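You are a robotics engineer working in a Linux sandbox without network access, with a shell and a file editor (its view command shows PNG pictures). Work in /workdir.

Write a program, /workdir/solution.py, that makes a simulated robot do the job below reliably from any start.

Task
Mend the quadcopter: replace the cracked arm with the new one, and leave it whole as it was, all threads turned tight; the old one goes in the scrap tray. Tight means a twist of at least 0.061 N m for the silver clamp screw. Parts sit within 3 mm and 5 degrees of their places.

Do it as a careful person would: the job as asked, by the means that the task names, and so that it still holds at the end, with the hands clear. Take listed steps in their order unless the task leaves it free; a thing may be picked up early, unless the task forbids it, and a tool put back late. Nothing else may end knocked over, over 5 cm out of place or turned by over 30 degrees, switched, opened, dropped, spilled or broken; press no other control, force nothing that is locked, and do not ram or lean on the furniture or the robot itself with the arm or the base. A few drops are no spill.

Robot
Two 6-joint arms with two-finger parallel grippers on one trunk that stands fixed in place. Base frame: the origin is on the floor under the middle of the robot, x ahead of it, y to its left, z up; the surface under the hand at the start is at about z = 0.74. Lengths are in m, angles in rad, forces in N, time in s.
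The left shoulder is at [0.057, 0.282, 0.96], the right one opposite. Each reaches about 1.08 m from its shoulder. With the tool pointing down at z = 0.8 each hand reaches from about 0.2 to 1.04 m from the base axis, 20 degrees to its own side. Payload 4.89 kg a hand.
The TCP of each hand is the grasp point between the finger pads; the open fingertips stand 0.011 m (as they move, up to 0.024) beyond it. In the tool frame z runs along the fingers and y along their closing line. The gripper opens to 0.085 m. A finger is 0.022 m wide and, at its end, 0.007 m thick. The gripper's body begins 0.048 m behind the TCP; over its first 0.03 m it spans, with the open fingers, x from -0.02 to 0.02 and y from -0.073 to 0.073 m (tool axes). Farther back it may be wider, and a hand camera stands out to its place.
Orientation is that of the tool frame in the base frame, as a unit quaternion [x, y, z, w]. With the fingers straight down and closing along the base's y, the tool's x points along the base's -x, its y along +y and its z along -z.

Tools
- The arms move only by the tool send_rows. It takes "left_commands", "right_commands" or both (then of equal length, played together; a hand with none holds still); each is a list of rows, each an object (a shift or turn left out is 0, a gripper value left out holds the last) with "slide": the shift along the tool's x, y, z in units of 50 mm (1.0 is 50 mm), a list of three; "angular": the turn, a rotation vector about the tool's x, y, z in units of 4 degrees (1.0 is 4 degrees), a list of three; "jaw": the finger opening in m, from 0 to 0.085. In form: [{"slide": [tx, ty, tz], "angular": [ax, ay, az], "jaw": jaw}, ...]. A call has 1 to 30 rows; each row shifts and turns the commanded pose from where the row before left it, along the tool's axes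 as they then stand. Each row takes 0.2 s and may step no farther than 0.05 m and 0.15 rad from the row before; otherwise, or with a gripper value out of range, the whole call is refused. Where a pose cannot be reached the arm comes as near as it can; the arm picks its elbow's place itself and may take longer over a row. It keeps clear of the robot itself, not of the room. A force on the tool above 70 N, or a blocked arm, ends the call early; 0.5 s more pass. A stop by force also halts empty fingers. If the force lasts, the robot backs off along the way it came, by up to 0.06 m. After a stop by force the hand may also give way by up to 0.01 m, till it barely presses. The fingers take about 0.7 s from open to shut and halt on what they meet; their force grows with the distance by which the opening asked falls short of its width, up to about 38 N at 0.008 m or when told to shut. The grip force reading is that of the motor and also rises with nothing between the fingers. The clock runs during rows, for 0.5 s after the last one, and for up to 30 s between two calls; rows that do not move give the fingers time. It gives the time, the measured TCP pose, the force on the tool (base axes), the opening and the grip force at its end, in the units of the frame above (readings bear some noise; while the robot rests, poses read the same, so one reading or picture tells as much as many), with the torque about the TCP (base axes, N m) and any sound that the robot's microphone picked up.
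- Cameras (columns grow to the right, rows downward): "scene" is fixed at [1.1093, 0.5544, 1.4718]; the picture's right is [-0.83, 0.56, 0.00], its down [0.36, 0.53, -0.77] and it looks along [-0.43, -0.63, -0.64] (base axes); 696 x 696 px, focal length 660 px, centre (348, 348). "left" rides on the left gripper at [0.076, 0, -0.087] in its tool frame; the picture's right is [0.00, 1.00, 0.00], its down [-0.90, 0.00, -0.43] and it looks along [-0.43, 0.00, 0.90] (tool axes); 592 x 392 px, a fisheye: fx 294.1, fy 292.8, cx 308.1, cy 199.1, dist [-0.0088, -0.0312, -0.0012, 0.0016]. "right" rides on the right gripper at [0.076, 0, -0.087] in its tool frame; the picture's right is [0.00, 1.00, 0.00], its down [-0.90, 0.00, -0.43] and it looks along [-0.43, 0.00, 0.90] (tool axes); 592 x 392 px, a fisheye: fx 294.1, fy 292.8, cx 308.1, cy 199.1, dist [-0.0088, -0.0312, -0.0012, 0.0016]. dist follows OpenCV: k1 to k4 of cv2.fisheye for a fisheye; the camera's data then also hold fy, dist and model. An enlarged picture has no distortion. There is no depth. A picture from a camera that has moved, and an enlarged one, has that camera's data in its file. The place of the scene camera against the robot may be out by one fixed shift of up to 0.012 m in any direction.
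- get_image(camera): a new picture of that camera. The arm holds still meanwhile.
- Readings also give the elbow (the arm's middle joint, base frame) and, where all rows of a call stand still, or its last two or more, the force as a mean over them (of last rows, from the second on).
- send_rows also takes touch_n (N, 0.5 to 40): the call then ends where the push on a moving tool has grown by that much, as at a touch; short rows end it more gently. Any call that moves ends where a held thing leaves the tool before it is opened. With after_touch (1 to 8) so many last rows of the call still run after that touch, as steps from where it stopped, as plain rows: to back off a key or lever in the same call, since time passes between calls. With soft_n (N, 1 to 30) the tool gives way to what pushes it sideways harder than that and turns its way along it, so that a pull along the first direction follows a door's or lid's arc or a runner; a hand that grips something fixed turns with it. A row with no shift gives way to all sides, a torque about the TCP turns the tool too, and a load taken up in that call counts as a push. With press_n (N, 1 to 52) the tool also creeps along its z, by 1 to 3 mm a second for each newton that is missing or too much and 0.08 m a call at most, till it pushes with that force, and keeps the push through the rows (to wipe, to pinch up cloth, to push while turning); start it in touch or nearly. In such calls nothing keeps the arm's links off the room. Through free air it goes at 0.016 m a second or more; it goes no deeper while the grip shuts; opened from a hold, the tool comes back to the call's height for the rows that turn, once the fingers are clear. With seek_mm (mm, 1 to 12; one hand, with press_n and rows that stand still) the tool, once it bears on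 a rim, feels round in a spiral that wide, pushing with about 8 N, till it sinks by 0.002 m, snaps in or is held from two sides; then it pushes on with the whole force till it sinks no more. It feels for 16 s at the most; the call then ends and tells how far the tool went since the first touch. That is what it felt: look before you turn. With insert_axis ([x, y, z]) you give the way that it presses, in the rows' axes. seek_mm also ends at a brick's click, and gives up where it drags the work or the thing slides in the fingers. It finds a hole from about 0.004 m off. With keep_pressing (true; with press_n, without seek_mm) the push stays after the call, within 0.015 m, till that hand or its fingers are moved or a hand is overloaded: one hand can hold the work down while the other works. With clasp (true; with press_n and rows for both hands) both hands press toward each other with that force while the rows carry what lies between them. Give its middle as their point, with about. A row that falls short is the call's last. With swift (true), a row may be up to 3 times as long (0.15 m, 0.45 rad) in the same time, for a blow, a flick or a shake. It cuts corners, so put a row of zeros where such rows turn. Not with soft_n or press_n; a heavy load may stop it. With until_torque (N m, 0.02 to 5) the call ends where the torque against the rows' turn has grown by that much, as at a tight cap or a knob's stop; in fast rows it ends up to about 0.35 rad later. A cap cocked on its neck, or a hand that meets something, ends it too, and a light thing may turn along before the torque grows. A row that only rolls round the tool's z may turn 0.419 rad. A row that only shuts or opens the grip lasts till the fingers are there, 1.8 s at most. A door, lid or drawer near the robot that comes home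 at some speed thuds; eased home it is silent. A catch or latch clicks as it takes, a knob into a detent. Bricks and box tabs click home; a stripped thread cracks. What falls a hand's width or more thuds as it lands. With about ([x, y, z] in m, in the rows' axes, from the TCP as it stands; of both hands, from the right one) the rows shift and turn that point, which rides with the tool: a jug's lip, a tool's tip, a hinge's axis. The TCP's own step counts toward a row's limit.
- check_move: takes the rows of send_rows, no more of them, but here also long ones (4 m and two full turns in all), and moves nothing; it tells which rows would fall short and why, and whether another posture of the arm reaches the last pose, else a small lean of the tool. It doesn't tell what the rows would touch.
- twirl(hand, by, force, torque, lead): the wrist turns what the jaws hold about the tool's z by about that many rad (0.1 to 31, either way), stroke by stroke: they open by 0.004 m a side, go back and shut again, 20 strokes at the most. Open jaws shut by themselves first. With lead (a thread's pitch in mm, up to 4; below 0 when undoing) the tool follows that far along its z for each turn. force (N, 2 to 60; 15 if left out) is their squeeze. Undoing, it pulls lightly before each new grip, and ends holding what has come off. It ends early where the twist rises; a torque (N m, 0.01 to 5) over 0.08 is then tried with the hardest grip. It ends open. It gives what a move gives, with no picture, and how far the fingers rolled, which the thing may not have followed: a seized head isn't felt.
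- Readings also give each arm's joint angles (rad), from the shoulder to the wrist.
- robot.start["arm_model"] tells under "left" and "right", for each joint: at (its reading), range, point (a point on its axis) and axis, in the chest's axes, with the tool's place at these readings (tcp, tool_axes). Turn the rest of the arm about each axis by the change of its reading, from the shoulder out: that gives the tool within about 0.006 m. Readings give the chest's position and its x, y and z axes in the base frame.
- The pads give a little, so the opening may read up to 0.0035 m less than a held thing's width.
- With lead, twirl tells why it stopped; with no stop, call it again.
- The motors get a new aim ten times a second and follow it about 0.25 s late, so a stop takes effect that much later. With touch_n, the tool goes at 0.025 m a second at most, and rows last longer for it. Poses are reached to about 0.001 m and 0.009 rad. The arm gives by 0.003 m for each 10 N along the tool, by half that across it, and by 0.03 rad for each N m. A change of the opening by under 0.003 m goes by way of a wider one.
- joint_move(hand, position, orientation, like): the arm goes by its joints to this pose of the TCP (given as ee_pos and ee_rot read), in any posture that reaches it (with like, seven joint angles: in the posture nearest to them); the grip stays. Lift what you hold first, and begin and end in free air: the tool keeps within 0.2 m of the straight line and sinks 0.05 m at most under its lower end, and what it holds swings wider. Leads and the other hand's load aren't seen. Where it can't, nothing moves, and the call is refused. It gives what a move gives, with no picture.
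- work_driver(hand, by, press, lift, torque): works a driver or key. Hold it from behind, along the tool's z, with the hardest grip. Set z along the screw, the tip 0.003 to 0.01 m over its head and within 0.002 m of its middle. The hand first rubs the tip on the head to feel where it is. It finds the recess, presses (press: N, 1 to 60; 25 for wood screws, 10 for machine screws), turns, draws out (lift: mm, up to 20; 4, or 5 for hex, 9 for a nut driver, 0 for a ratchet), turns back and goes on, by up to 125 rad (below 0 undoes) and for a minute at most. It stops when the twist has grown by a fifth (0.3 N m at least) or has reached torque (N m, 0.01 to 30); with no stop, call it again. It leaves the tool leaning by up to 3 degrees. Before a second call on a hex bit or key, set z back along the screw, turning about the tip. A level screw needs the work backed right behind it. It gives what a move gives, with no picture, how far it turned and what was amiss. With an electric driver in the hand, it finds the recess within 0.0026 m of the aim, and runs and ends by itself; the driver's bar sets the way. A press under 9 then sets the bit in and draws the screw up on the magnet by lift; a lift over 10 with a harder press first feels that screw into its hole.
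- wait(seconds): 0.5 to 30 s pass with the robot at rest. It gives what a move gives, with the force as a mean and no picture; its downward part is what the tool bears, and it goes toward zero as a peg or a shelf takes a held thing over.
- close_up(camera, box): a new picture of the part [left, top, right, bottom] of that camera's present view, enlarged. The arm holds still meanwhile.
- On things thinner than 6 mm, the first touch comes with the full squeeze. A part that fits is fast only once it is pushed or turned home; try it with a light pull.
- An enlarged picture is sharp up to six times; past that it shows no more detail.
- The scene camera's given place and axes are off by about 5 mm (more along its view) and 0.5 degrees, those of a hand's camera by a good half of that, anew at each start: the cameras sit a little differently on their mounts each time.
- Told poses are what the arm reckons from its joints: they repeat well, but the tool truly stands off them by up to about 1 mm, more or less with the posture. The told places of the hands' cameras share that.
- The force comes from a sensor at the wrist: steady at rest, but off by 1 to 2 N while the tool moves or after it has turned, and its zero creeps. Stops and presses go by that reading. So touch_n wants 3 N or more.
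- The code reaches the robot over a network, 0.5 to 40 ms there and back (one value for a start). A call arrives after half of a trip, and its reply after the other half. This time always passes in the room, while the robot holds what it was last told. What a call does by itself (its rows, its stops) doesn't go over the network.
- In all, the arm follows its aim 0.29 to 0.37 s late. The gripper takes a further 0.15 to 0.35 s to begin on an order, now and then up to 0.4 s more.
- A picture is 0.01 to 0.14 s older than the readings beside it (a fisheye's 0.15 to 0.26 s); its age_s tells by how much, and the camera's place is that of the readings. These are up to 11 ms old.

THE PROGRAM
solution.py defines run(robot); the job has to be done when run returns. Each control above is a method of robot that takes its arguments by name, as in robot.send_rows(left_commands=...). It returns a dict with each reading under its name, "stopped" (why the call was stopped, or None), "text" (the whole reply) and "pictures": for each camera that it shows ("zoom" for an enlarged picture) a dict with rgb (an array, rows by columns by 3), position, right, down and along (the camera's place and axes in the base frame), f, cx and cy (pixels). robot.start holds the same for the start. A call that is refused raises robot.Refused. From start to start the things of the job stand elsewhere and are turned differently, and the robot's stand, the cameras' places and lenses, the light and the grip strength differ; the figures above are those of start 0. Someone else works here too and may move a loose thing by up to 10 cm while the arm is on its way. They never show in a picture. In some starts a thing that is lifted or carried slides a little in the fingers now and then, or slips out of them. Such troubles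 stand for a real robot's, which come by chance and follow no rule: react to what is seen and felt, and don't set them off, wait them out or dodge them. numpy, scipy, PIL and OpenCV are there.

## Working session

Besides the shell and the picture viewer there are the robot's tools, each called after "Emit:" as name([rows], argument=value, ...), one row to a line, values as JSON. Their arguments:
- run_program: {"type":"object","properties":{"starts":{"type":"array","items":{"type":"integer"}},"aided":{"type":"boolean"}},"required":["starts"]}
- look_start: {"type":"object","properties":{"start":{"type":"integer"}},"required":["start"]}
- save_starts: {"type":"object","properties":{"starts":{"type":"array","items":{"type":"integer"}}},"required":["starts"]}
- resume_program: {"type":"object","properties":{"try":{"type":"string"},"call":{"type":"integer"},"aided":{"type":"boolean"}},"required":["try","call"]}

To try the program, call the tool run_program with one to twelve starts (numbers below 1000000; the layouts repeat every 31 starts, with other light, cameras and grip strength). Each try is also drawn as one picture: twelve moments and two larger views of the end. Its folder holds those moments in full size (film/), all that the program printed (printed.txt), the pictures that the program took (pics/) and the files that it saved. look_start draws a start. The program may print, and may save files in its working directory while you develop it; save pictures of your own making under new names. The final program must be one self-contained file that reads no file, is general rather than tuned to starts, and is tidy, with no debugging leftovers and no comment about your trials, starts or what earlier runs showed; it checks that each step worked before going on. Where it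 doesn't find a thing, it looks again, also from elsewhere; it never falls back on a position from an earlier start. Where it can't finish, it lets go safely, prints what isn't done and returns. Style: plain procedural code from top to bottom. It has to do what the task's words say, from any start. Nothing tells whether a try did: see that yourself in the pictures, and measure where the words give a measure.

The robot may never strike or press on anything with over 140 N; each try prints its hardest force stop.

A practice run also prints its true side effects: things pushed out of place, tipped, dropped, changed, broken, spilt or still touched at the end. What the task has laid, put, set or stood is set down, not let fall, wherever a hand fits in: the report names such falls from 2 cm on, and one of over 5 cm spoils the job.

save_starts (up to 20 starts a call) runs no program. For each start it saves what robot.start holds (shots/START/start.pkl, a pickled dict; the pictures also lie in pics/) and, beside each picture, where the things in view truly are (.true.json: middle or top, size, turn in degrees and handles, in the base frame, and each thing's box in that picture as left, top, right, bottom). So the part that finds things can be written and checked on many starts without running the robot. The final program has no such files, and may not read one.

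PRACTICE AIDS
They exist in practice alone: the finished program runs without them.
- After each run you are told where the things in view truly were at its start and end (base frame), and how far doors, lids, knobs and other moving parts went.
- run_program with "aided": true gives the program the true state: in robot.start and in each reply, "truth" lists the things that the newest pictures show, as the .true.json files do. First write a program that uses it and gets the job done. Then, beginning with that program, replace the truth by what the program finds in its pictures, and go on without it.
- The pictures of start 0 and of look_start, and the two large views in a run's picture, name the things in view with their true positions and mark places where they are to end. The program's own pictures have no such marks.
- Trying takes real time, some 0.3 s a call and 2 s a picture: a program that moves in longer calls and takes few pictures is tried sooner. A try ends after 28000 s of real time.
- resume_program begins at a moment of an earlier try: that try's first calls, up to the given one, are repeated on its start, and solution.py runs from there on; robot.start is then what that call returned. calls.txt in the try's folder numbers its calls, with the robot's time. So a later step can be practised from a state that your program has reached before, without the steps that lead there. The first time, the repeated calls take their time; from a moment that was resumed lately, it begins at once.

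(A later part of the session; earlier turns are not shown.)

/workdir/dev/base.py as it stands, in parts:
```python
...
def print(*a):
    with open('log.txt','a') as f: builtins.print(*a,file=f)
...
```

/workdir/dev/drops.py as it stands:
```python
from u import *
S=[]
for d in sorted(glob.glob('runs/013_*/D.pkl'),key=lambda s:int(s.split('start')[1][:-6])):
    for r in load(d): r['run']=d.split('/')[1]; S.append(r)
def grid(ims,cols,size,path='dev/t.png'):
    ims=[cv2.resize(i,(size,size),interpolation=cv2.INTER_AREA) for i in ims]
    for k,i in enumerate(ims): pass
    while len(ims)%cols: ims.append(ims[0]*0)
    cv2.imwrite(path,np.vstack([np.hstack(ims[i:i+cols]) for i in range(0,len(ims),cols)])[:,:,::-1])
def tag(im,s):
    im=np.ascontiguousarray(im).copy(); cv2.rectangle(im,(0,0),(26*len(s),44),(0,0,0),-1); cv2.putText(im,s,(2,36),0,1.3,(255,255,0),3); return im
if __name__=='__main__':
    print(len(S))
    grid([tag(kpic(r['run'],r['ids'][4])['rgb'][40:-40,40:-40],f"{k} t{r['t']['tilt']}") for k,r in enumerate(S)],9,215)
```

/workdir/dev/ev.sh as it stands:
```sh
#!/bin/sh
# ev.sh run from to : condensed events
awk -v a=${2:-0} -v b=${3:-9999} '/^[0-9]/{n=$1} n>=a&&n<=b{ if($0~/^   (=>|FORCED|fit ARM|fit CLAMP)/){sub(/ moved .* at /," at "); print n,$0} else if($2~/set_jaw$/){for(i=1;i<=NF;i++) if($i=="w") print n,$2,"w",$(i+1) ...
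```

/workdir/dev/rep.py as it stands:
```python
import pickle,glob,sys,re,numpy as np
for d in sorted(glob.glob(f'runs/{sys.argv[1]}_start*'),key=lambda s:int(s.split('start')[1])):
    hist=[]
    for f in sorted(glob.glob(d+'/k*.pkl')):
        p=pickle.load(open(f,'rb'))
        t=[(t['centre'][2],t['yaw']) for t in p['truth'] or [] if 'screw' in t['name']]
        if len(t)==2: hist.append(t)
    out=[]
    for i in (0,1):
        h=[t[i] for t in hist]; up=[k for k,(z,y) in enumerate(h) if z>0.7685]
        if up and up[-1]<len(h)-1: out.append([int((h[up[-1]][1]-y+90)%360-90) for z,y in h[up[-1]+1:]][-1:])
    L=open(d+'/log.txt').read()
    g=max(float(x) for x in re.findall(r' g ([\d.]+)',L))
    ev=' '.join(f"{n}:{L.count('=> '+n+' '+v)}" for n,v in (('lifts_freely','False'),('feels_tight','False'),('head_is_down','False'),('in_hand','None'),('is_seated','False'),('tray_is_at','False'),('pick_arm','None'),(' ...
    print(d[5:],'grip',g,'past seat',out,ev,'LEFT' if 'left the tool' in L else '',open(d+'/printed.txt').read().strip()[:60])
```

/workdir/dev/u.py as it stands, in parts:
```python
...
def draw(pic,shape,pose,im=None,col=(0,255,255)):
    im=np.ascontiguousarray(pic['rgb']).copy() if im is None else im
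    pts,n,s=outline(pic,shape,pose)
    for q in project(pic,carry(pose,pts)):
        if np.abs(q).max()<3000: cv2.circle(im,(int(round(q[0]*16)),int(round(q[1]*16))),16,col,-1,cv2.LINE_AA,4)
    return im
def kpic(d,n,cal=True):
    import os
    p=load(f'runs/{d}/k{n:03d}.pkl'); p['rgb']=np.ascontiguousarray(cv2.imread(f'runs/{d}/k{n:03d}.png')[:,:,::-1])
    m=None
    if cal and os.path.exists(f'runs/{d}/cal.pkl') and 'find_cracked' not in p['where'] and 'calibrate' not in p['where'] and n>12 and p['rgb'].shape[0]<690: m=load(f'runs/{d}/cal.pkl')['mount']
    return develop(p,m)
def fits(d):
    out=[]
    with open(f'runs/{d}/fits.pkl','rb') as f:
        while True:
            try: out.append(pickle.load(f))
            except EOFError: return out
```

Emit:
run_program(starts=[6,8,12,18,23,24,25,26,27,28,29,30], aided=true)

```text
start 6: the program ran to its end; ended at 626 s after 319 calls; force stops 0; side effects: none; picture: runs/016_start6/film.png
truly, at the start (base frame, m): new arm middle [0.638, 0.006, 0.761], turned -51.0 degrees; red arm clamp middle [0.895, 0.125, 0.769], turned 180.0 degrees; silver clamp screw middle [0.908, 0.125, 0.766], turned -135.0 degrees; silver clamp screw middle [0.882, 0.125, 0.766], turned -135.0 degrees; cracked arm middle [0.854, 0.125, 0.772], turned 180.0 degrees; scrap tray top [0.777, -0.119, 0.744], turned -121.0 degrees; scrap tray middle [0.777, -0.119, 0.755], turned -121.0 degrees
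truly, at the end (base frame, m): new arm middle [0.854, 0.126, 0.772], turned 179.0 degrees; red arm clamp middle [0.895, 0.126, 0.769], turned 179.0 degrees; silver clamp screw middle [0.908, 0.126, 0.766], turned 10.0 degrees; silver clamp screw middle [0.882, 0.126, 0.766], turned 8.0 degrees; cracked arm middle [0.765, -0.112, 0.756], turned 60.0 degrees; scrap tray top [0.777, -0.119, 0.744], turned -121.0 degrees; long-range quadcopter middle [0.964, 0.125, 0.778], turned -136.0 degrees; yellow hex driver middle [1.116, 0.263, 0.815], turned -135.0 degrees; scrap tray middle [0.777, -0.119, 0.755], turned -121.0 degrees; leaflet middle [1.148, -0.077, 0.873], turned -133.0 degrees
The new arm is fitted, both screws are tight and the cracked arm lies in the tray.

start 8: the program ran to its end; ended at 433 s after 244 calls; force stops 0; side effects: none; picture: runs/016_start8/film.png
truly, at the start (base frame, m): new arm middle [0.629, -0.016, 0.761], turned 120.0 degrees; red arm clamp middle [0.824, 0.054, 0.769], turned 180.0 degrees; silver clamp screw middle [0.837, 0.054, 0.766], turned -135.0 degrees; silver clamp screw middle [0.811, 0.054, 0.766], turned -135.0 degrees; cracked arm middle [0.783, 0.054, 0.772], turned 180.0 degrees; scrap tray top [0.793, -0.19, 0.744], turned -135.0 degrees; scrap tray middle [0.793, -0.19, 0.755], turned -135.0 degrees
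truly, at the end (base frame, m): new arm middle [0.741, 0.051, 0.769], turned -178.0 degrees; red arm clamp middle [0.824, 0.123, 0.751], turned -180.0 degrees; silver clamp screw middle [0.837, 0.124, 0.759], turned 38.0 degrees; silver clamp screw middle [0.811, 0.123, 0.759], turned 49.0 degrees; cracked arm middle [0.783, -0.18, 0.756], turned 46.0 degrees; scrap tray top [0.793, -0.19, 0.744], turned -135.0 degrees; long-range quadcopter middle [0.893, 0.054, 0.778], turned -134.0 degrees; scrap tray middle [0.793, -0.19, 0.755], turned -135.0 degrees; yellow hex driver middle [1.045, 0.192, 0.815], turned -135.0 degrees; leaflet middle [1.036, -0.192, 0.873], turned -136.0 degrees
Stopped, as the quadcopter is no longer in its place. Not done: fit the new arm, put the clamp back, tighten the screws.

start 12: the program ran to its end; ended at 614 s after 316 calls; force stops 0; side effects: none; picture: runs/016_start12/film.png
truly, at the start (base frame, m): new arm middle [0.657, -0.077, 0.766], turned -179.0 degrees; red arm clamp middle [0.824, 0.054, 0.769], turned 180.0 degrees; silver clamp screw middle [0.837, 0.054, 0.766], turned -135.0 degrees; silver clamp screw middle [0.811, 0.054, 0.766], turned -135.0 degrees; cracked arm middle [0.783, 0.054, 0.772], turned 180.0 degrees; scrap tray top [0.779, -0.189, 0.744], turned -143.0 degrees; scrap tray middle [0.779, -0.189, 0.755], turned -143.0 degrees; yellow hex driver middle [1.045, 0.192, 0.815], turned -135.0 degrees; long-range quadcopter middle [0.893, 0.054, 0.778], turned -135.0 degrees
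truly, at the end (base frame, m): new arm middle [0.784, 0.056, 0.772], turned 179.0 degrees; red arm clamp middle [0.825, 0.055, 0.769], turned 179.0 degrees; silver clamp screw middle [0.837, 0.055, 0.766], turned 7.0 degrees; silver clamp screw middle [0.811, 0.056, 0.766], turned -4.0 degrees; cracked arm middle [0.771, -0.177, 0.756], turned 40.0 degrees; scrap tray top [0.779, -0.189, 0.744], turned -143.0 degrees; long-range quadcopter middle [0.893, 0.054, 0.778], turned -136.0 degrees; yellow hex driver middle [1.045, 0.192, 0.815], turned -135.0 degrees; scrap tray middle [0.779, -0.189, 0.755], turned -143.0 degrees; leaflet middle [1.079, -0.138, 0.873], turned -135.0 degrees
The new arm is fitted, both screws are tight and the cracked arm lies in the tray.

start 18: the program ran to its end; ended at 701 s after 359 calls; force stops 0; side effects: none; picture: runs/016_start18/film.png
truly, at the start (base frame, m): new arm middle [0.686, 0.053, 0.761], turned 121.0 degrees; red arm clamp middle [0.859, 0.09, 0.769], turned 180.0 degrees; silver clamp screw middle [0.872, 0.09, 0.766], turned -135.0 degrees; silver clamp screw middle [0.846, 0.09, 0.766], turned -135.0 degrees; cracked arm middle [0.818, 0.09, 0.772], turned 180.0 degrees; scrap tray top [0.796, -0.186, 0.744], turned -112.0 degrees; scrap tray middle [0.796, -0.186, 0.755], turned -112.0 degrees
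truly, at the end (base frame, m): new arm middle [0.819, 0.09, 0.772], turned 179.0 degrees; red arm clamp middle [0.86, 0.09, 0.769], turned 179.0 degrees; silver clamp screw middle [0.872, 0.09, 0.766], turned 27.0 degrees; silver clamp screw middle [0.846, 0.09, 0.766], turned 24.0 degrees; cracked arm middle [0.798, -0.185, 0.765], turned -112.0 degrees; scrap tray top [0.796, -0.186, 0.744], turned -112.0 degrees; long-range quadcopter middle [0.928, 0.089, 0.778], turned -135.0 degrees; yellow hex driver middle [1.081, 0.227, 0.815], turned -135.0 degrees; scrap tray middle [0.796, -0.186, 0.755], turned -112.0 degrees; leaflet middle [1.16, -0.057, 0.873], turned -137.0 degrees
The new arm is fitted, both screws are tight and the cracked arm lies in the tray.

start 23: the program ran to its end; ended at 554 s after 285 calls; force stops 0; side effects: none; picture: runs/016_start23/film.png
truly, at the start (base frame, m): new arm middle [0.635, -0.044, 0.761], turned -82.0 degrees; red arm clamp middle [0.859, 0.09, 0.769], turned 180.0 degrees; silver clamp screw middle [0.872, 0.09, 0.766], turned -135.0 degrees; silver clamp screw middle [0.846, 0.09, 0.766], turned -135.0 degrees; cracked arm middle [0.818, 0.09, 0.772], turned 180.0 degrees; scrap tray top [0.774, -0.173, 0.744], turned -120.0 degrees; scrap tray middle [0.774, -0.173, 0.755], turned -120.0 degrees; yellow hex driver middle [1.081, 0.227, 0.815], turned -135.0 degrees; long-range quadcopter middle [0.928, 0.09, 0.778], turned -135.0 degrees
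truly, at the end (base frame, m): new arm middle [0.819, 0.089, 0.772], turned -180.0 degrees; red arm clamp middle [0.86, 0.089, 0.769], turned 180.0 degrees; silver clamp screw middle [0.872, 0.089, 0.766], turned 8.0 degrees; silver clamp screw middle [0.846, 0.089, 0.766], turned -25.0 degrees; cracked arm middle [0.786, -0.177, 0.756], turned -119.0 degrees; scrap tray top [0.774, -0.173, 0.744], turned -120.0 degrees; long-range quadcopter middle [0.928, 0.089, 0.778], turned -134.0 degrees; yellow hex driver middle [1.081, 0.227, 0.815], turned -135.0 degrees; scrap tray middle [0.774, -0.173, 0.755], turned -120.0 degrees; leaflet middle [1.109, -0.116, 0.873], turned -136.0 degrees
The new arm is fitted, both screws are tight and the cracked arm lies in the tray.

start 24: the program ran to its end; ended at 779 s after 443 calls; force stops 0; side effects: none; picture: runs/016_start24/film.png
truly, at the start (base frame, m): new arm middle [0.67, -0.133, 0.761], turned 43.0 degrees; red arm clamp middle [0.824, 0.054, 0.769], turned 180.0 degrees; silver clamp screw middle [0.837, 0.054, 0.766], turned -135.0 degrees; silver clamp screw middle [0.811, 0.054, 0.766], turned -135.0 degrees; cracked arm middle [0.783, 0.054, 0.772], turned 180.0 degrees; scrap tray top [0.765, -0.205, 0.744], turned -134.0 degrees; scrap tray middle [0.765, -0.205, 0.755], turned -134.0 degrees
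truly, at the end (base frame, m): new arm middle [0.783, 0.053, 0.772], turned -180.0 degrees; red arm clamp middle [0.824, 0.054, 0.769], turned -180.0 degrees; silver clamp screw middle [0.837, 0.054, 0.766], turned -13.0 degrees; silver clamp screw middle [0.811, 0.053, 0.766], turned 4.0 degrees; cracked arm middle [0.754, -0.197, 0.756], turned 46.0 degrees; scrap tray top [0.765, -0.205, 0.744], turned -134.0 degrees; long-range quadcopter middle [0.893, 0.054, 0.778], turned -135.0 degrees; yellow hex driver middle [1.045, 0.192, 0.815], turned -135.0 degrees; scrap tray middle [0.765, -0.205, 0.755], turned -134.0 degrees; leaflet middle [1.051, -0.171, 0.873], turned -137.0 degrees
The new arm is fitted, both screws are tight and the cracked arm lies in the tray.

start 25: the program ran to its end; ended at 633 s after 315 calls; force stops 0; side effects: none; picture: runs/016_start25/film.png
truly, at the start (base frame, m): new arm middle [0.621, -0.086, 0.766], turned 164.0 degrees; red arm clamp middle [0.789, 0.019, 0.769], turned 180.0 degrees; silver clamp screw middle [0.802, 0.019, 0.766], turned -135.0 degrees; silver clamp screw middle [0.776, 0.019, 0.766], turned -135.0 degrees; cracked arm middle [0.748, 0.019, 0.772], turned 180.0 degrees; scrap tray top [0.694, -0.225, 0.744], turned -143.0 degrees; scrap tray middle [0.694, -0.225, 0.755], turned -143.0 degrees; yellow hex driver middle [1.01, 0.157, 0.815], turned -135.0 degrees; long-range quadcopter middle [0.858, 0.019, 0.778], turned -135.0 degrees
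truly, at the end (base frame, m): new arm middle [0.747, 0.018, 0.772], turned -180.0 degrees; red arm clamp middle [0.788, 0.019, 0.769], turned -180.0 degrees; silver clamp screw middle [0.801, 0.019, 0.766], turned 19.0 degrees; silver clamp screw middle [0.775, 0.018, 0.766], turned 11.0 degrees; cracked arm middle [0.699, -0.236, 0.756], turned 36.0 degrees; scrap tray top [0.694, -0.225, 0.744], turned -143.0 degrees; long-range quadcopter middle [0.857, 0.019, 0.778], turned -135.0 degrees; yellow hex driver middle [1.01, 0.157, 0.815], turned -135.0 degrees; scrap tray middle [0.694, -0.225, 0.755], turned -143.0 degrees; leaflet middle [0.967, -0.269, 0.873], turned -135.0 degrees
The new arm is fitted, both screws are tight and the cracked arm lies in the tray.

start 26: the program crashed; ended at 296 s after 147 calls; force stops 0; side effects: ra cracked is still touched; picture: runs/016_start26/film.png
truly, at the start (base frame, m): new arm middle [0.78, 0.005, 0.766], turned -63.0 degrees; red arm clamp middle [0.895, 0.125, 0.769], turned 180.0 degrees; silver clamp screw middle [0.908, 0.125, 0.766], turned -135.0 degrees; silver clamp screw middle [0.882, 0.125, 0.766], turned -135.0 degrees; cracked arm middle [0.854, 0.125, 0.772], turned 180.0 degrees; scrap tray top [0.844, -0.123, 0.744], turned -135.0 degrees; scrap tray middle [0.844, -0.123, 0.755], turned -135.0 degrees
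truly, at the end (base frame, m): new arm middle [0.745, -0.002, 0.752], turned -67.0 degrees; red arm clamp middle [0.895, 0.195, 0.751], turned -178.0 degrees; silver clamp screw middle [0.908, 0.196, 0.759], turned 49.0 degrees; silver clamp screw middle [0.882, 0.195, 0.759], turned 47.0 degrees; cracked arm middle [0.893, -0.163, 1.035], turned 64.0 degrees; scrap tray top [0.889, -0.159, 0.744], turned -118.0 degrees; scrap tray middle [0.889, -0.159, 0.755], turned -118.0 degrees; leaflet middle [1.157, -0.063, 0.873], turned -131.0 degrees; long-range quadcopter middle [0.964, 0.125, 0.778], turned -135.0 degrees
Traceback (most recent call last):
  File "solution.py", line 1176, in run
    _run0(_Robot(robot))
    ~~~~~^^^^^^^^^^^^^^^
  File "solution.py", line 1096, in run
    step(bot)
    ~~~~^^^^^
  File "solution.py", line 1010, in scrap_cracked_arm
    tray = lay_in_tray(bot, tray, held) if holds(bot) else find_tray(bot, tray)
           ~~~~~~~~~~~^^^^^^^^^^^^^^^^^
  File "solution.py", line 996, in lay_in_tray
    if carry_arm(bot, down) and tray_is_at(bot, tray):
                                ~~~~~~~~~~^^^^^^^^^^^
  File "solution.py", line 1166, in _w
    r=f0(bot,*a,**k)
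  File "solution.py", line 989, in tray_is_at
    return coverage(snap(bot), "red", rim[(ahead < 0) & (ahead > -0.06)]) > 0.7
           ~~~~~~~~^^^^^^^^^^^^^^^^^^^^^^^^^^^^^^^^^^^^^^^^^^^^^^^^^^^^^^
  File "solution.py", line 211, in coverage
    return sample(picture["maps"][colour], pixels.reshape(-1, *pixels.shape[-2:])).mean(1).reshape(points.shape[:-2])
                                           ~~~~~~~~~~~~~~^^^^^^^^^^^^^^^^^^^^^^^^
ValueError: cannot reshape array of size 0 into shape (0,2)

start 27: the program ran to its end; ended at 449 s after 289 calls; force stops 0; side effects: none; picture: runs/016_start27/film.png
truly, at the start (base frame, m): new arm middle [0.736, -0.011, 0.766], turned -177.0 degrees; red arm clamp middle [0.895, 0.125, 0.769], turned 180.0 degrees; cracked arm middle [0.854, 0.125, 0.772], turned 180.0 degrees; scrap tray top [0.818, -0.162, 0.744], turned -135.0 degrees; scrap tray middle [0.818, -0.162, 0.755], turned -135.0 degrees
truly, at the end (base frame, m): new arm middle [0.736, -0.011, 0.766], turned -177.0 degrees; red arm clamp middle [0.895, 0.195, 0.751], turned -178.0 degrees; silver clamp screw middle [0.908, 0.195, 0.759], turned 47.0 degrees; silver clamp screw middle [0.882, 0.195, 0.759], turned 56.0 degrees; cracked arm middle [0.822, -0.186, 0.761], turned 43.0 degrees; scrap tray top [0.815, -0.16, 0.744], turned -136.0 degrees; long-range quadcopter middle [0.964, 0.124, 0.778], turned -135.0 degrees; yellow hex driver middle [1.116, 0.263, 0.815], turned -135.0 degrees
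Stopped, as the cracked arm was not found. Not done: lay the cracked arm in the tray, fit the new arm, put the clamp back, tighten the screws.

start 28: the program ran to its end; ended at 574 s after 283 calls; force stops 0; side effects: none; picture: runs/016_start28/film.png
truly, at the start (base frame, m): new arm middle [0.703, 0.002, 0.761], turned -1.0 degrees; red arm clamp middle [0.859, 0.09, 0.769], turned 180.0 degrees; silver clamp screw middle [0.872, 0.09, 0.766], turned -135.0 degrees; silver clamp screw middle [0.846, 0.09, 0.766], turned -135.0 degrees; cracked arm middle [0.818, 0.09, 0.772], turned 180.0 degrees; scrap tray top [0.796, -0.154, 0.744], turned -142.0 degrees; scrap tray middle [0.796, -0.154, 0.755], turned -142.0 degrees
truly, at the end (base frame, m): new arm middle [0.819, 0.089, 0.772], turned -180.0 degrees; red arm clamp middle [0.86, 0.089, 0.769], turned -180.0 degrees; silver clamp screw middle [0.872, 0.089, 0.766], turned 83.0 degrees; silver clamp screw middle [0.846, 0.089, 0.766], turned -33.0 degrees; cracked arm middle [0.768, -0.154, 0.763], turned 30.0 degrees; scrap tray top [0.796, -0.154, 0.744], turned -142.0 degrees; long-range quadcopter middle [0.928, 0.089, 0.778], turned -135.0 degrees; yellow hex driver middle [1.081, 0.227, 0.815], turned -135.0 degrees; scrap tray middle [0.796, -0.154, 0.755], turned -142.0 degrees; leaflet middle [1.064, -0.14, 0.873], turned -134.0 degrees
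The new arm is fitted, both screws are tight and the cracked arm lies in the tray.

start 29: the program ran to its end; ended at 603 s after 302 calls; force stops 0; side effects: none; picture: runs/016_start29/film.png
truly, at the start (base frame, m): new arm middle [0.57, -0.118, 0.761], turned -7.0 degrees; red arm clamp middle [0.789, 0.019, 0.769], turned -180.0 degrees; silver clamp screw middle [0.802, 0.019, 0.766], turned -135.0 degrees; silver clamp screw middle [0.776, 0.019, 0.766], turned -135.0 degrees; cracked arm middle [0.748, 0.019, 0.772], turned -180.0 degrees; scrap tray top [0.731, -0.22, 0.744], turned -132.0 degrees; scrap tray middle [0.731, -0.22, 0.755], turned -132.0 degrees; long-range quadcopter middle [0.858, 0.019, 0.778], turned -135.0 degrees; yellow hex driver middle [1.01, 0.157, 0.815], turned -135.0 degrees
truly, at the end (base frame, m): new arm middle [0.748, 0.021, 0.772], turned 179.0 degrees; red arm clamp middle [0.789, 0.02, 0.769], turned 179.0 degrees; silver clamp screw middle [0.802, 0.02, 0.766], turned 24.0 degrees; silver clamp screw middle [0.776, 0.02, 0.766], turned -6.0 degrees; cracked arm middle [0.721, -0.24, 0.756], turned 33.0 degrees; scrap tray top [0.731, -0.22, 0.744], turned -132.0 degrees; long-range quadcopter middle [0.858, 0.019, 0.778], turned -136.0 degrees; yellow hex driver middle [1.01, 0.157, 0.815], turned -135.0 degrees; scrap tray middle [0.731, -0.22, 0.755], turned -132.0 degrees; leaflet middle [1.041, -0.177, 0.873], turned -133.0 degrees
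The new arm is fitted, both screws are tight and the cracked arm lies in the tray.

start 30: the program ran to its end; ended at 759 s after 388 calls; force stops 0; side effects: none; picture: runs/016_start30/film.png
truly, at the start (base frame, m): new arm middle [0.685, -0.014, 0.761], turned 71.0 degrees; red arm clamp middle [0.859, 0.09, 0.769], turned 180.0 degrees; silver clamp screw middle [0.872, 0.09, 0.766], turned -135.0 degrees; silver clamp screw middle [0.846, 0.09, 0.766], turned -135.0 degrees; cracked arm middle [0.818, 0.09, 0.772], turned 180.0 degrees; scrap tray top [0.757, -0.17, 0.744], turned -128.0 degrees; scrap tray middle [0.757, -0.17, 0.755], turned -128.0 degrees
truly, at the end (base frame, m): new arm middle [0.818, 0.088, 0.772], turned -180.0 degrees; red arm clamp middle [0.859, 0.089, 0.769], turned -180.0 degrees; silver clamp screw middle [0.872, 0.089, 0.766], turned 10.0 degrees; silver clamp screw middle [0.846, 0.089, 0.766], turned 4.0 degrees; cracked arm middle [0.752, -0.172, 0.765], turned 54.0 degrees; scrap tray top [0.757, -0.17, 0.744], turned -128.0 degrees; long-range quadcopter middle [0.928, 0.09, 0.778], turned -134.0 degrees; yellow hex driver middle [1.081, 0.227, 0.815], turned -135.0 degrees; scrap tray middle [0.757, -0.17, 0.755], turned -128.0 degrees; leaflet middle [1.093, -0.134, 0.873], turned -136.0 degrees
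The new arm is fitted, both screws are tight and the cracked arm lies in the tray.
```

```bash
cd /workdir; python dev/rep.py 016 | cut -c1-130 | sed 's/The new arm is.*//'; W=135 dev/ev.sh 016_start27 85 200 | grep -v "ERR \[[3-9][0-9]\." | cut -c1-120| awk '!/fit ARM/ || $5>0.5' | head -50
```

```text
016_start6 grip 35.4 past seat [[39], [43]]   
016_start8 grip 29.5 past seat [[-1], [0]]   Stopped, as the quadcopter is no longer in its place. Not do
016_start12 grip 23.5 past seat [[21], [25]] lifts_freely:1 is_seated:1  
016_start18 grip 21.7 past seat [[20], [25]]   
016_start23 grip 32.5 past seat [[35], [40]]  LEFT 
016_start24 grip 36.7 past seat [[39], [43]] lifts_freely:1 pick_arm:2  
016_start25 grip 23.4 past seat [[24], [29]]   
016_start26 grip 25.4 past seat [[-1], [-1]] tray_is_at:1  Traceback (most recent call last):
  File "<frozen runpy>", 
016_start27 grip 33.6 past seat [[-3], [-3]] lifts_freely:1 pick_arm:1  Stopped, as the cracked arm was not found. Not done: lay t
016_start28 grip 30.5 past seat [[35], [38]] is_seated:1  
016_start29 grip 22.6 past seat [[22], [28]]   
016_start30 grip 31.5 past seat [[36], [40]] is_seated:1 LEFT 
87 scrap_cracked_arm/lift_cracked_arm/set_jaw w 15.9
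89 => lifts_freely True 
91 => lifts_freely True 
93 FORCED DROP scrap_cracked_arm [53 0 55]
156 scrap_cracked_arm/pick_arm/set_jaw w 16.8
159 => lifts_freely False 
160 pick_arm/release/set_jaw w 26.4
161 => pick_arm None 
```

```bash
cd /workdir; awk '/^[0-9]/{n=$1} n>=112&&n<=150' runs/016_start26/log.txt | sed 's/scrap_cracked_arm.//;s/TRUTH.*cra/cra/' | cut -c1-150 | grep -v "arrive\|search\|fit ARM\|lifts"
```

```text
114 pick_arm/lower t 241.5 p [811.3 -65.7 799.6] F [-0.2 -0.7 1.2] Tz 0.01 w 24.1 g 0.3 j6 1.304 {'touch_n': 3} ['stopped in row 5 (left hand): the fo
115 pick_arm/rise t 242.8 p [811.2 -65.8 799.8] F [-0.1 -0.2 0.2] Tz 0.01 w 24.1 g 0.0 j6 1.304  
116 pick_arm t 244.4 p [807.8 -70.0 842.6] F [-1.1 -1.4 0.8] Tz 0.01 w 24.1 g 0.1 j6 1.309  
117 pick_arm t 245.7 p [815.5 -59.8 843.6] F [-0.5 -0.9 0.8] Tz 0.01 w 24.1 g 0.0 j6 1.295  
118 pick_arm t 248.2 p [818.1 -58.1 808.9] F [0.4 0.3 0.1] Tz 0.0 w 24.1 g 0.0 j6 1.292 {'touch_n': 8} 
119 pick_arm/measure/zoom PIC left cra[810 -67 761]/49/6 scr[849 -128 755]/-138/0 lon[964 125 778]/-135/0
121 pick_arm/lower t 251.2 p [819.2 -58.0 800.1] F [0.0 -0.1 0.8] Tz -0.02 w 24.1 g 0.5 j6 1.292 {'touch_n': 3} ['stopped in row 5 (left hand): the fo
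122 pick_arm/rise t 252.4 p [819.2 -58.1 800.1] F [0.0 0.3 0.2] Tz -0.01 w 24.1 g 0.0 j6 1.292  
123 pick_arm t 254.1 p [814.5 -60.1 844.1] F [-0.6 0.0 -0.5] Tz -0.02 w 24.1 g 0.1 j6 1.297  
124 pick_arm t 256.2 p [835.7 -37.2 863.1] F [-0.8 -1.7 0.3] Tz -0.06 w 41.9 g 0.1 j6 -0.312  
125 pick_arm t 258.7 p [838.4 -34.1 828.1] F [0.5 0.4 0.4] Tz 0.03 w 41.9 g 0.1 j6 -0.316 {'touch_n': 8} 
126 pick_arm/measure/zoom PIC left cra[810 -67 761]/49/6 scr[849 -128 755]/-138/0 lon[964 125 778]/-135/0
130 pick_arm/lower t 266.9 p [838.7 -31.1 791.9] F [1.0 -0.6 0.0] Tz 0.02 w 41.9 g 0.0 j6 -0.291 {'touch_n': 3} 
131 pick_arm/set_jaw t 268.8 p [838.7 -31.1 792.0] F [0.5 -0.2 -0.1] Tz 0.01 w 28.1 g 25.0 j6 -0.291  
134 pick_arm/rise t 275.1 p [838.9 -31.4 819.7] F [0.6 -1.0 -0.7] Tz 0.0 w 28.1 g 24.5 j6 -0.291  
   => pick_arm [0.5 -89.8 -29.5] [-0.1 0.3 90.0] 
135 lay_in_tray/carry_arm t 276.4 p [838.9 -31.4 819.7] F [0.1 -1.2 -1.0] Tz -0.01 w 28.1 g 24.9 j6 -0.291  
136 lay_in_tray/carry_arm t 279.0 p [697.4 125.7 819.9] F [0.6 -1.0 -0.8] Tz 0.01 w 28.1 g 24.9 j6 -0.419  
137 lay_in_tray/carry_arm t 280.5 p [695.9 124.3 819.1] F [0.9 -0.2 -0.4] Tz 0.02 w 28.1 g 24.8 j6 -0.576  
138 lay_in_tray/carry_arm t 283.6 p [878.6 -95.5 821.1] F [-0.5 0.0 1.5] Tz -0.09 w 28.4 g 25.2 j6 -0.387  
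139 lay_in_tray/tray_is_at/snap PIC left cra[851 -131 789]/42/15 scr[889 -159 755]/-118/0 lon[964 125 778]/-135/0
   => tray_is_at False 
140 locate/survey/travel t 286.2 p [787.9 -100.7 1061.7] F [0.0 -0.8 -1.3] Tz -0.01 w 28.4 g 25.0 j6 0.005  
141 locate/survey/snap PIC left cra[771 -148 1038]/62/13 scr[889 -159 755]/-118/0 lon[964 125 778]/-135/0
142 find_tray/locate/zoom PIC left cra[771 -148 1038]/62/13 scr[889 -159 755]/-118/0 lon[964 125 778]/-135/0
   fit TRAY share 0.66 moved [3.0 -4.7 0.0] [0.0 -0.0 1.8] at [890.6 -159.2 740.0] ERR [-0.6 1.5 0.0] [0.0 0.0 179.8]
   fit TRAY share 0.66 moved [-3.0 4.7 0.0] [-0.0 0.0 1.8] at [890.6 -159.2 740.0] ERR [-0.6 1.5 0.0] [-0.0 0.0 -0.2]
143 lay_in_tray/carry_arm t 288.7 p [788.0 -100.7 1061.7] F [0.1 -0.8 -0.6] Tz -0.02 w 28.4 g 25.2 j6 0.005  
144 lay_in_tray/carry_arm t 291.6 p [695.9 125.6 1061.0] F [-0.2 -0.7 -0.5] Tz 0.02 w 28.4 g 24.9 j6 -0.236  
145 lay_in_tray/carry_arm t 293.0 p [696.1 124.6 1061.3] F [0.5 -0.5 0.4] Tz 0.03 w 28.4 g 24.4 j6 -0.223  
146 lay_in_tray/carry_arm t 296.3 p [899.6 -113.3 1059.5] F [1.1 0.8 0.3] Tz -0.09 w 28.1 g 24.7 j6 -0.037  
147 lay_in_tray/tray_is_at/snap PIC left cra[893 -163 1035]/64/36 scr[889 -159 755]/-118/0 lon[964 125 778]/-135/0
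```

```bash
cd /workdir; grep -o "^[0-9]* .*cra\[[^]]*\]/[-0-9]*/[0-9]*" runs/016_start27/log.txt | awk '{print $1,$NF}' | uniq -f1 | tr '\n' ';'; echo; awk '/^[0-9]/{n=$1} n>=144&&n<=161' runs/016_start27/log.txt | sed 's/scrap_cracked_arm.//;s/TRUTH.*cra/cra/' | cut -c1-130 | grep -v "arrive\|search\|PIC";  dev/ev.sh 016_start27 200 | grep -v "fit ARM"; python - <<'E'
import sys; sys.path.insert(0,'dev')
from u import *
from drops import grid,tag
d='016_start27'; ids=sorted({f['id'] for f in fits(d) if f['name'].startswith('ARM')}); print(ids)
ims=[]
for i in ids[:2]+[i for i in ids if 144<i<161][:2]+ids[-8:]:
    F=max((f for f in fits(d) if f['id']==i),key=lambda f:f['share']); ims.append(tag(draw(kpic(d,i),F['shape'],F['pose']),f"{i} {F['name']} {F['share']:.2f}"))
grid(ims,6,320)
E
```

```text
2 772]/180/0;98 780]/177/18;163 779]/177/19;229 823]/47/10;231 777]/47/10;235 761]/43/68;
   fit ARM share 0.38 moved [-1.8 -1.8 -0.7] [-0.7 0.4 0.0] at [899.5 122.0 752.1] ERR [-11.3 6.6 -4.3] [-0.9 15.6 -0.8]
   fit ARM share 0.40 moved [2.2 2.1 -2.3] [-0.4 -0.3 2.4] at [846.1 126.1 753.2] ERR [40.0 5.3 -19.9] [-23.9 0.8 -177.0]
   fit ARM-48 share 0.28 moved [0.8 3.2 0.9] [0.1 1.0 -4.0] at [899.1 121.3 753.8] ERR [-10.4 7.3 -2.8] [0.1 16.2 -1.0]
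   fit ARM-48 share 0.34 moved [-0.6 9.6 1.5] [0.0 0.1 -4.0] at [845.4 125.6 757.2] ERR [41.9 5.8 -16.3] [23.5 -0.0 177.5]
   fit ARM48 share 0.31 moved [-2.5 -3.7 -1.5] [-0.3 -0.8 -0.2] at [900.2 121.6 751.3] ERR [-12.2 6.9 -4.9] [-0.5 14.3 -1.2]
   fit ARM48 share 0.34 moved [1.9 -5.3 -2.9] [-0.1 -1.7 -0.0] at [845.7 124.9 752.6] ERR [40.2 6.5 -20.5] [26.2 0.0 177.1]
147 pick_arm/look_at_arm/travel t 271.4 p [824.3 126.5 860.2] F [-0.1 -0.2 -0.7] Tz 0.01 w 24.0 g 0.1 j6 -3.002  
   fit ARM48 share 0.28 moved [7.2 -1.1 -3.6] [0.9 -2.2 2.5] at [891.6 123.3 752.9] ERR [-3.4 5.7 -6.1] [0.4 12.8 1.2]
149 pick_arm t 272.8 p [854.3 125.0 845.9] F [-0.2 -0.7 -0.2] Tz -0.01 w 27.9 g 0.0 j6 -2.985  
150 pick_arm t 275.2 p [852.0 124.3 810.7] F [0.0 -0.3 -0.7] Tz 0.0 w 27.9 g 0.0 j6 -2.979 {'touch_n': 8} 
   fit ARM48 share 0.25 moved [-0.4 0.2 -2.7] [0.2 -1.2 -2.6] at [891.7 123.1 750.2] ERR [-4.4 5.9 -8.6] [0.4 11.6 -1.4]
155 pick_arm/lower t 283.1 p [848.0 127.1 770.8] F [-0.6 -0.7 2.2] Tz 0.01 w 27.9 g 0.1 j6 -3.007 {'touch_n': 3} 
156 pick_arm/set_jaw t 284.5 p [848.1 127.4 771.3] F [1.1 0.3 3.5] Tz 0.01 w 16.8 g 32.7 j6 -3.005  
157 pick_arm/lifts_freely t 285.9 p [848.0 127.4 771.3] F [1.1 0.2 3.6] Tz 0.0 w 16.8 g 32.7 j6 -3.005  
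158 pick_arm/lifts_freely t 288.7 p [847.0 127.0 776.6] F [-0.4 -0.6 -1.5] Tz -0.01 w 16.8 g 32.7 j6 -3.005  
159 pick_arm/lifts_freely t 290.3 p [848.4 127.6 771.8] F [-0.9 -0.4 -1.9] Tz -0.01 w 16.8 g 32.7 j6 -3.007  
   => lifts_freely False 
160 pick_arm/release/set_jaw t 291.5 p [848.4 127.6 771.9] F [-0.5 -0.2 -1.2] Tz 0.0 w 26.4 g 0.0 j6 -3.007  
161 pick_arm/release/rise t 293.1 p [848.6 127.7 812.1] F [-0.2 -0.4 -1.0] Tz -0.01 w 26.4 g 0.1 j6 -2.998  
   => pick_arm None 
221 scrap_cracked_arm/pick_arm/set_jaw w 17.1
223 => lifts_freely True 
224 => pick_arm [-35.6 1.0 -15.0] [0.2 -0.2 -1.2] 
229 => tray_is_at True 
231 => tray_is_at True 
232 lay_in_tray/release/set_jaw w 26.4
[102, 103, 104, 108, 109, 110, 120, 121, 122, 130, 131, 132, 137, 138, 139, 144, 145, 146, 148, 151, 167, 168, 169, 173, 174, 175, 185, 186, 187, 195, 196, 197, 202, 203, 204, 209, 210, 211, 213, 216, 239, 240, 244, 245, 246, 253, 254, 255, 259, 260, 261, 266, 267, 268, 271, 272, 273, 277, 278, 279, 284, 285, 286]
```

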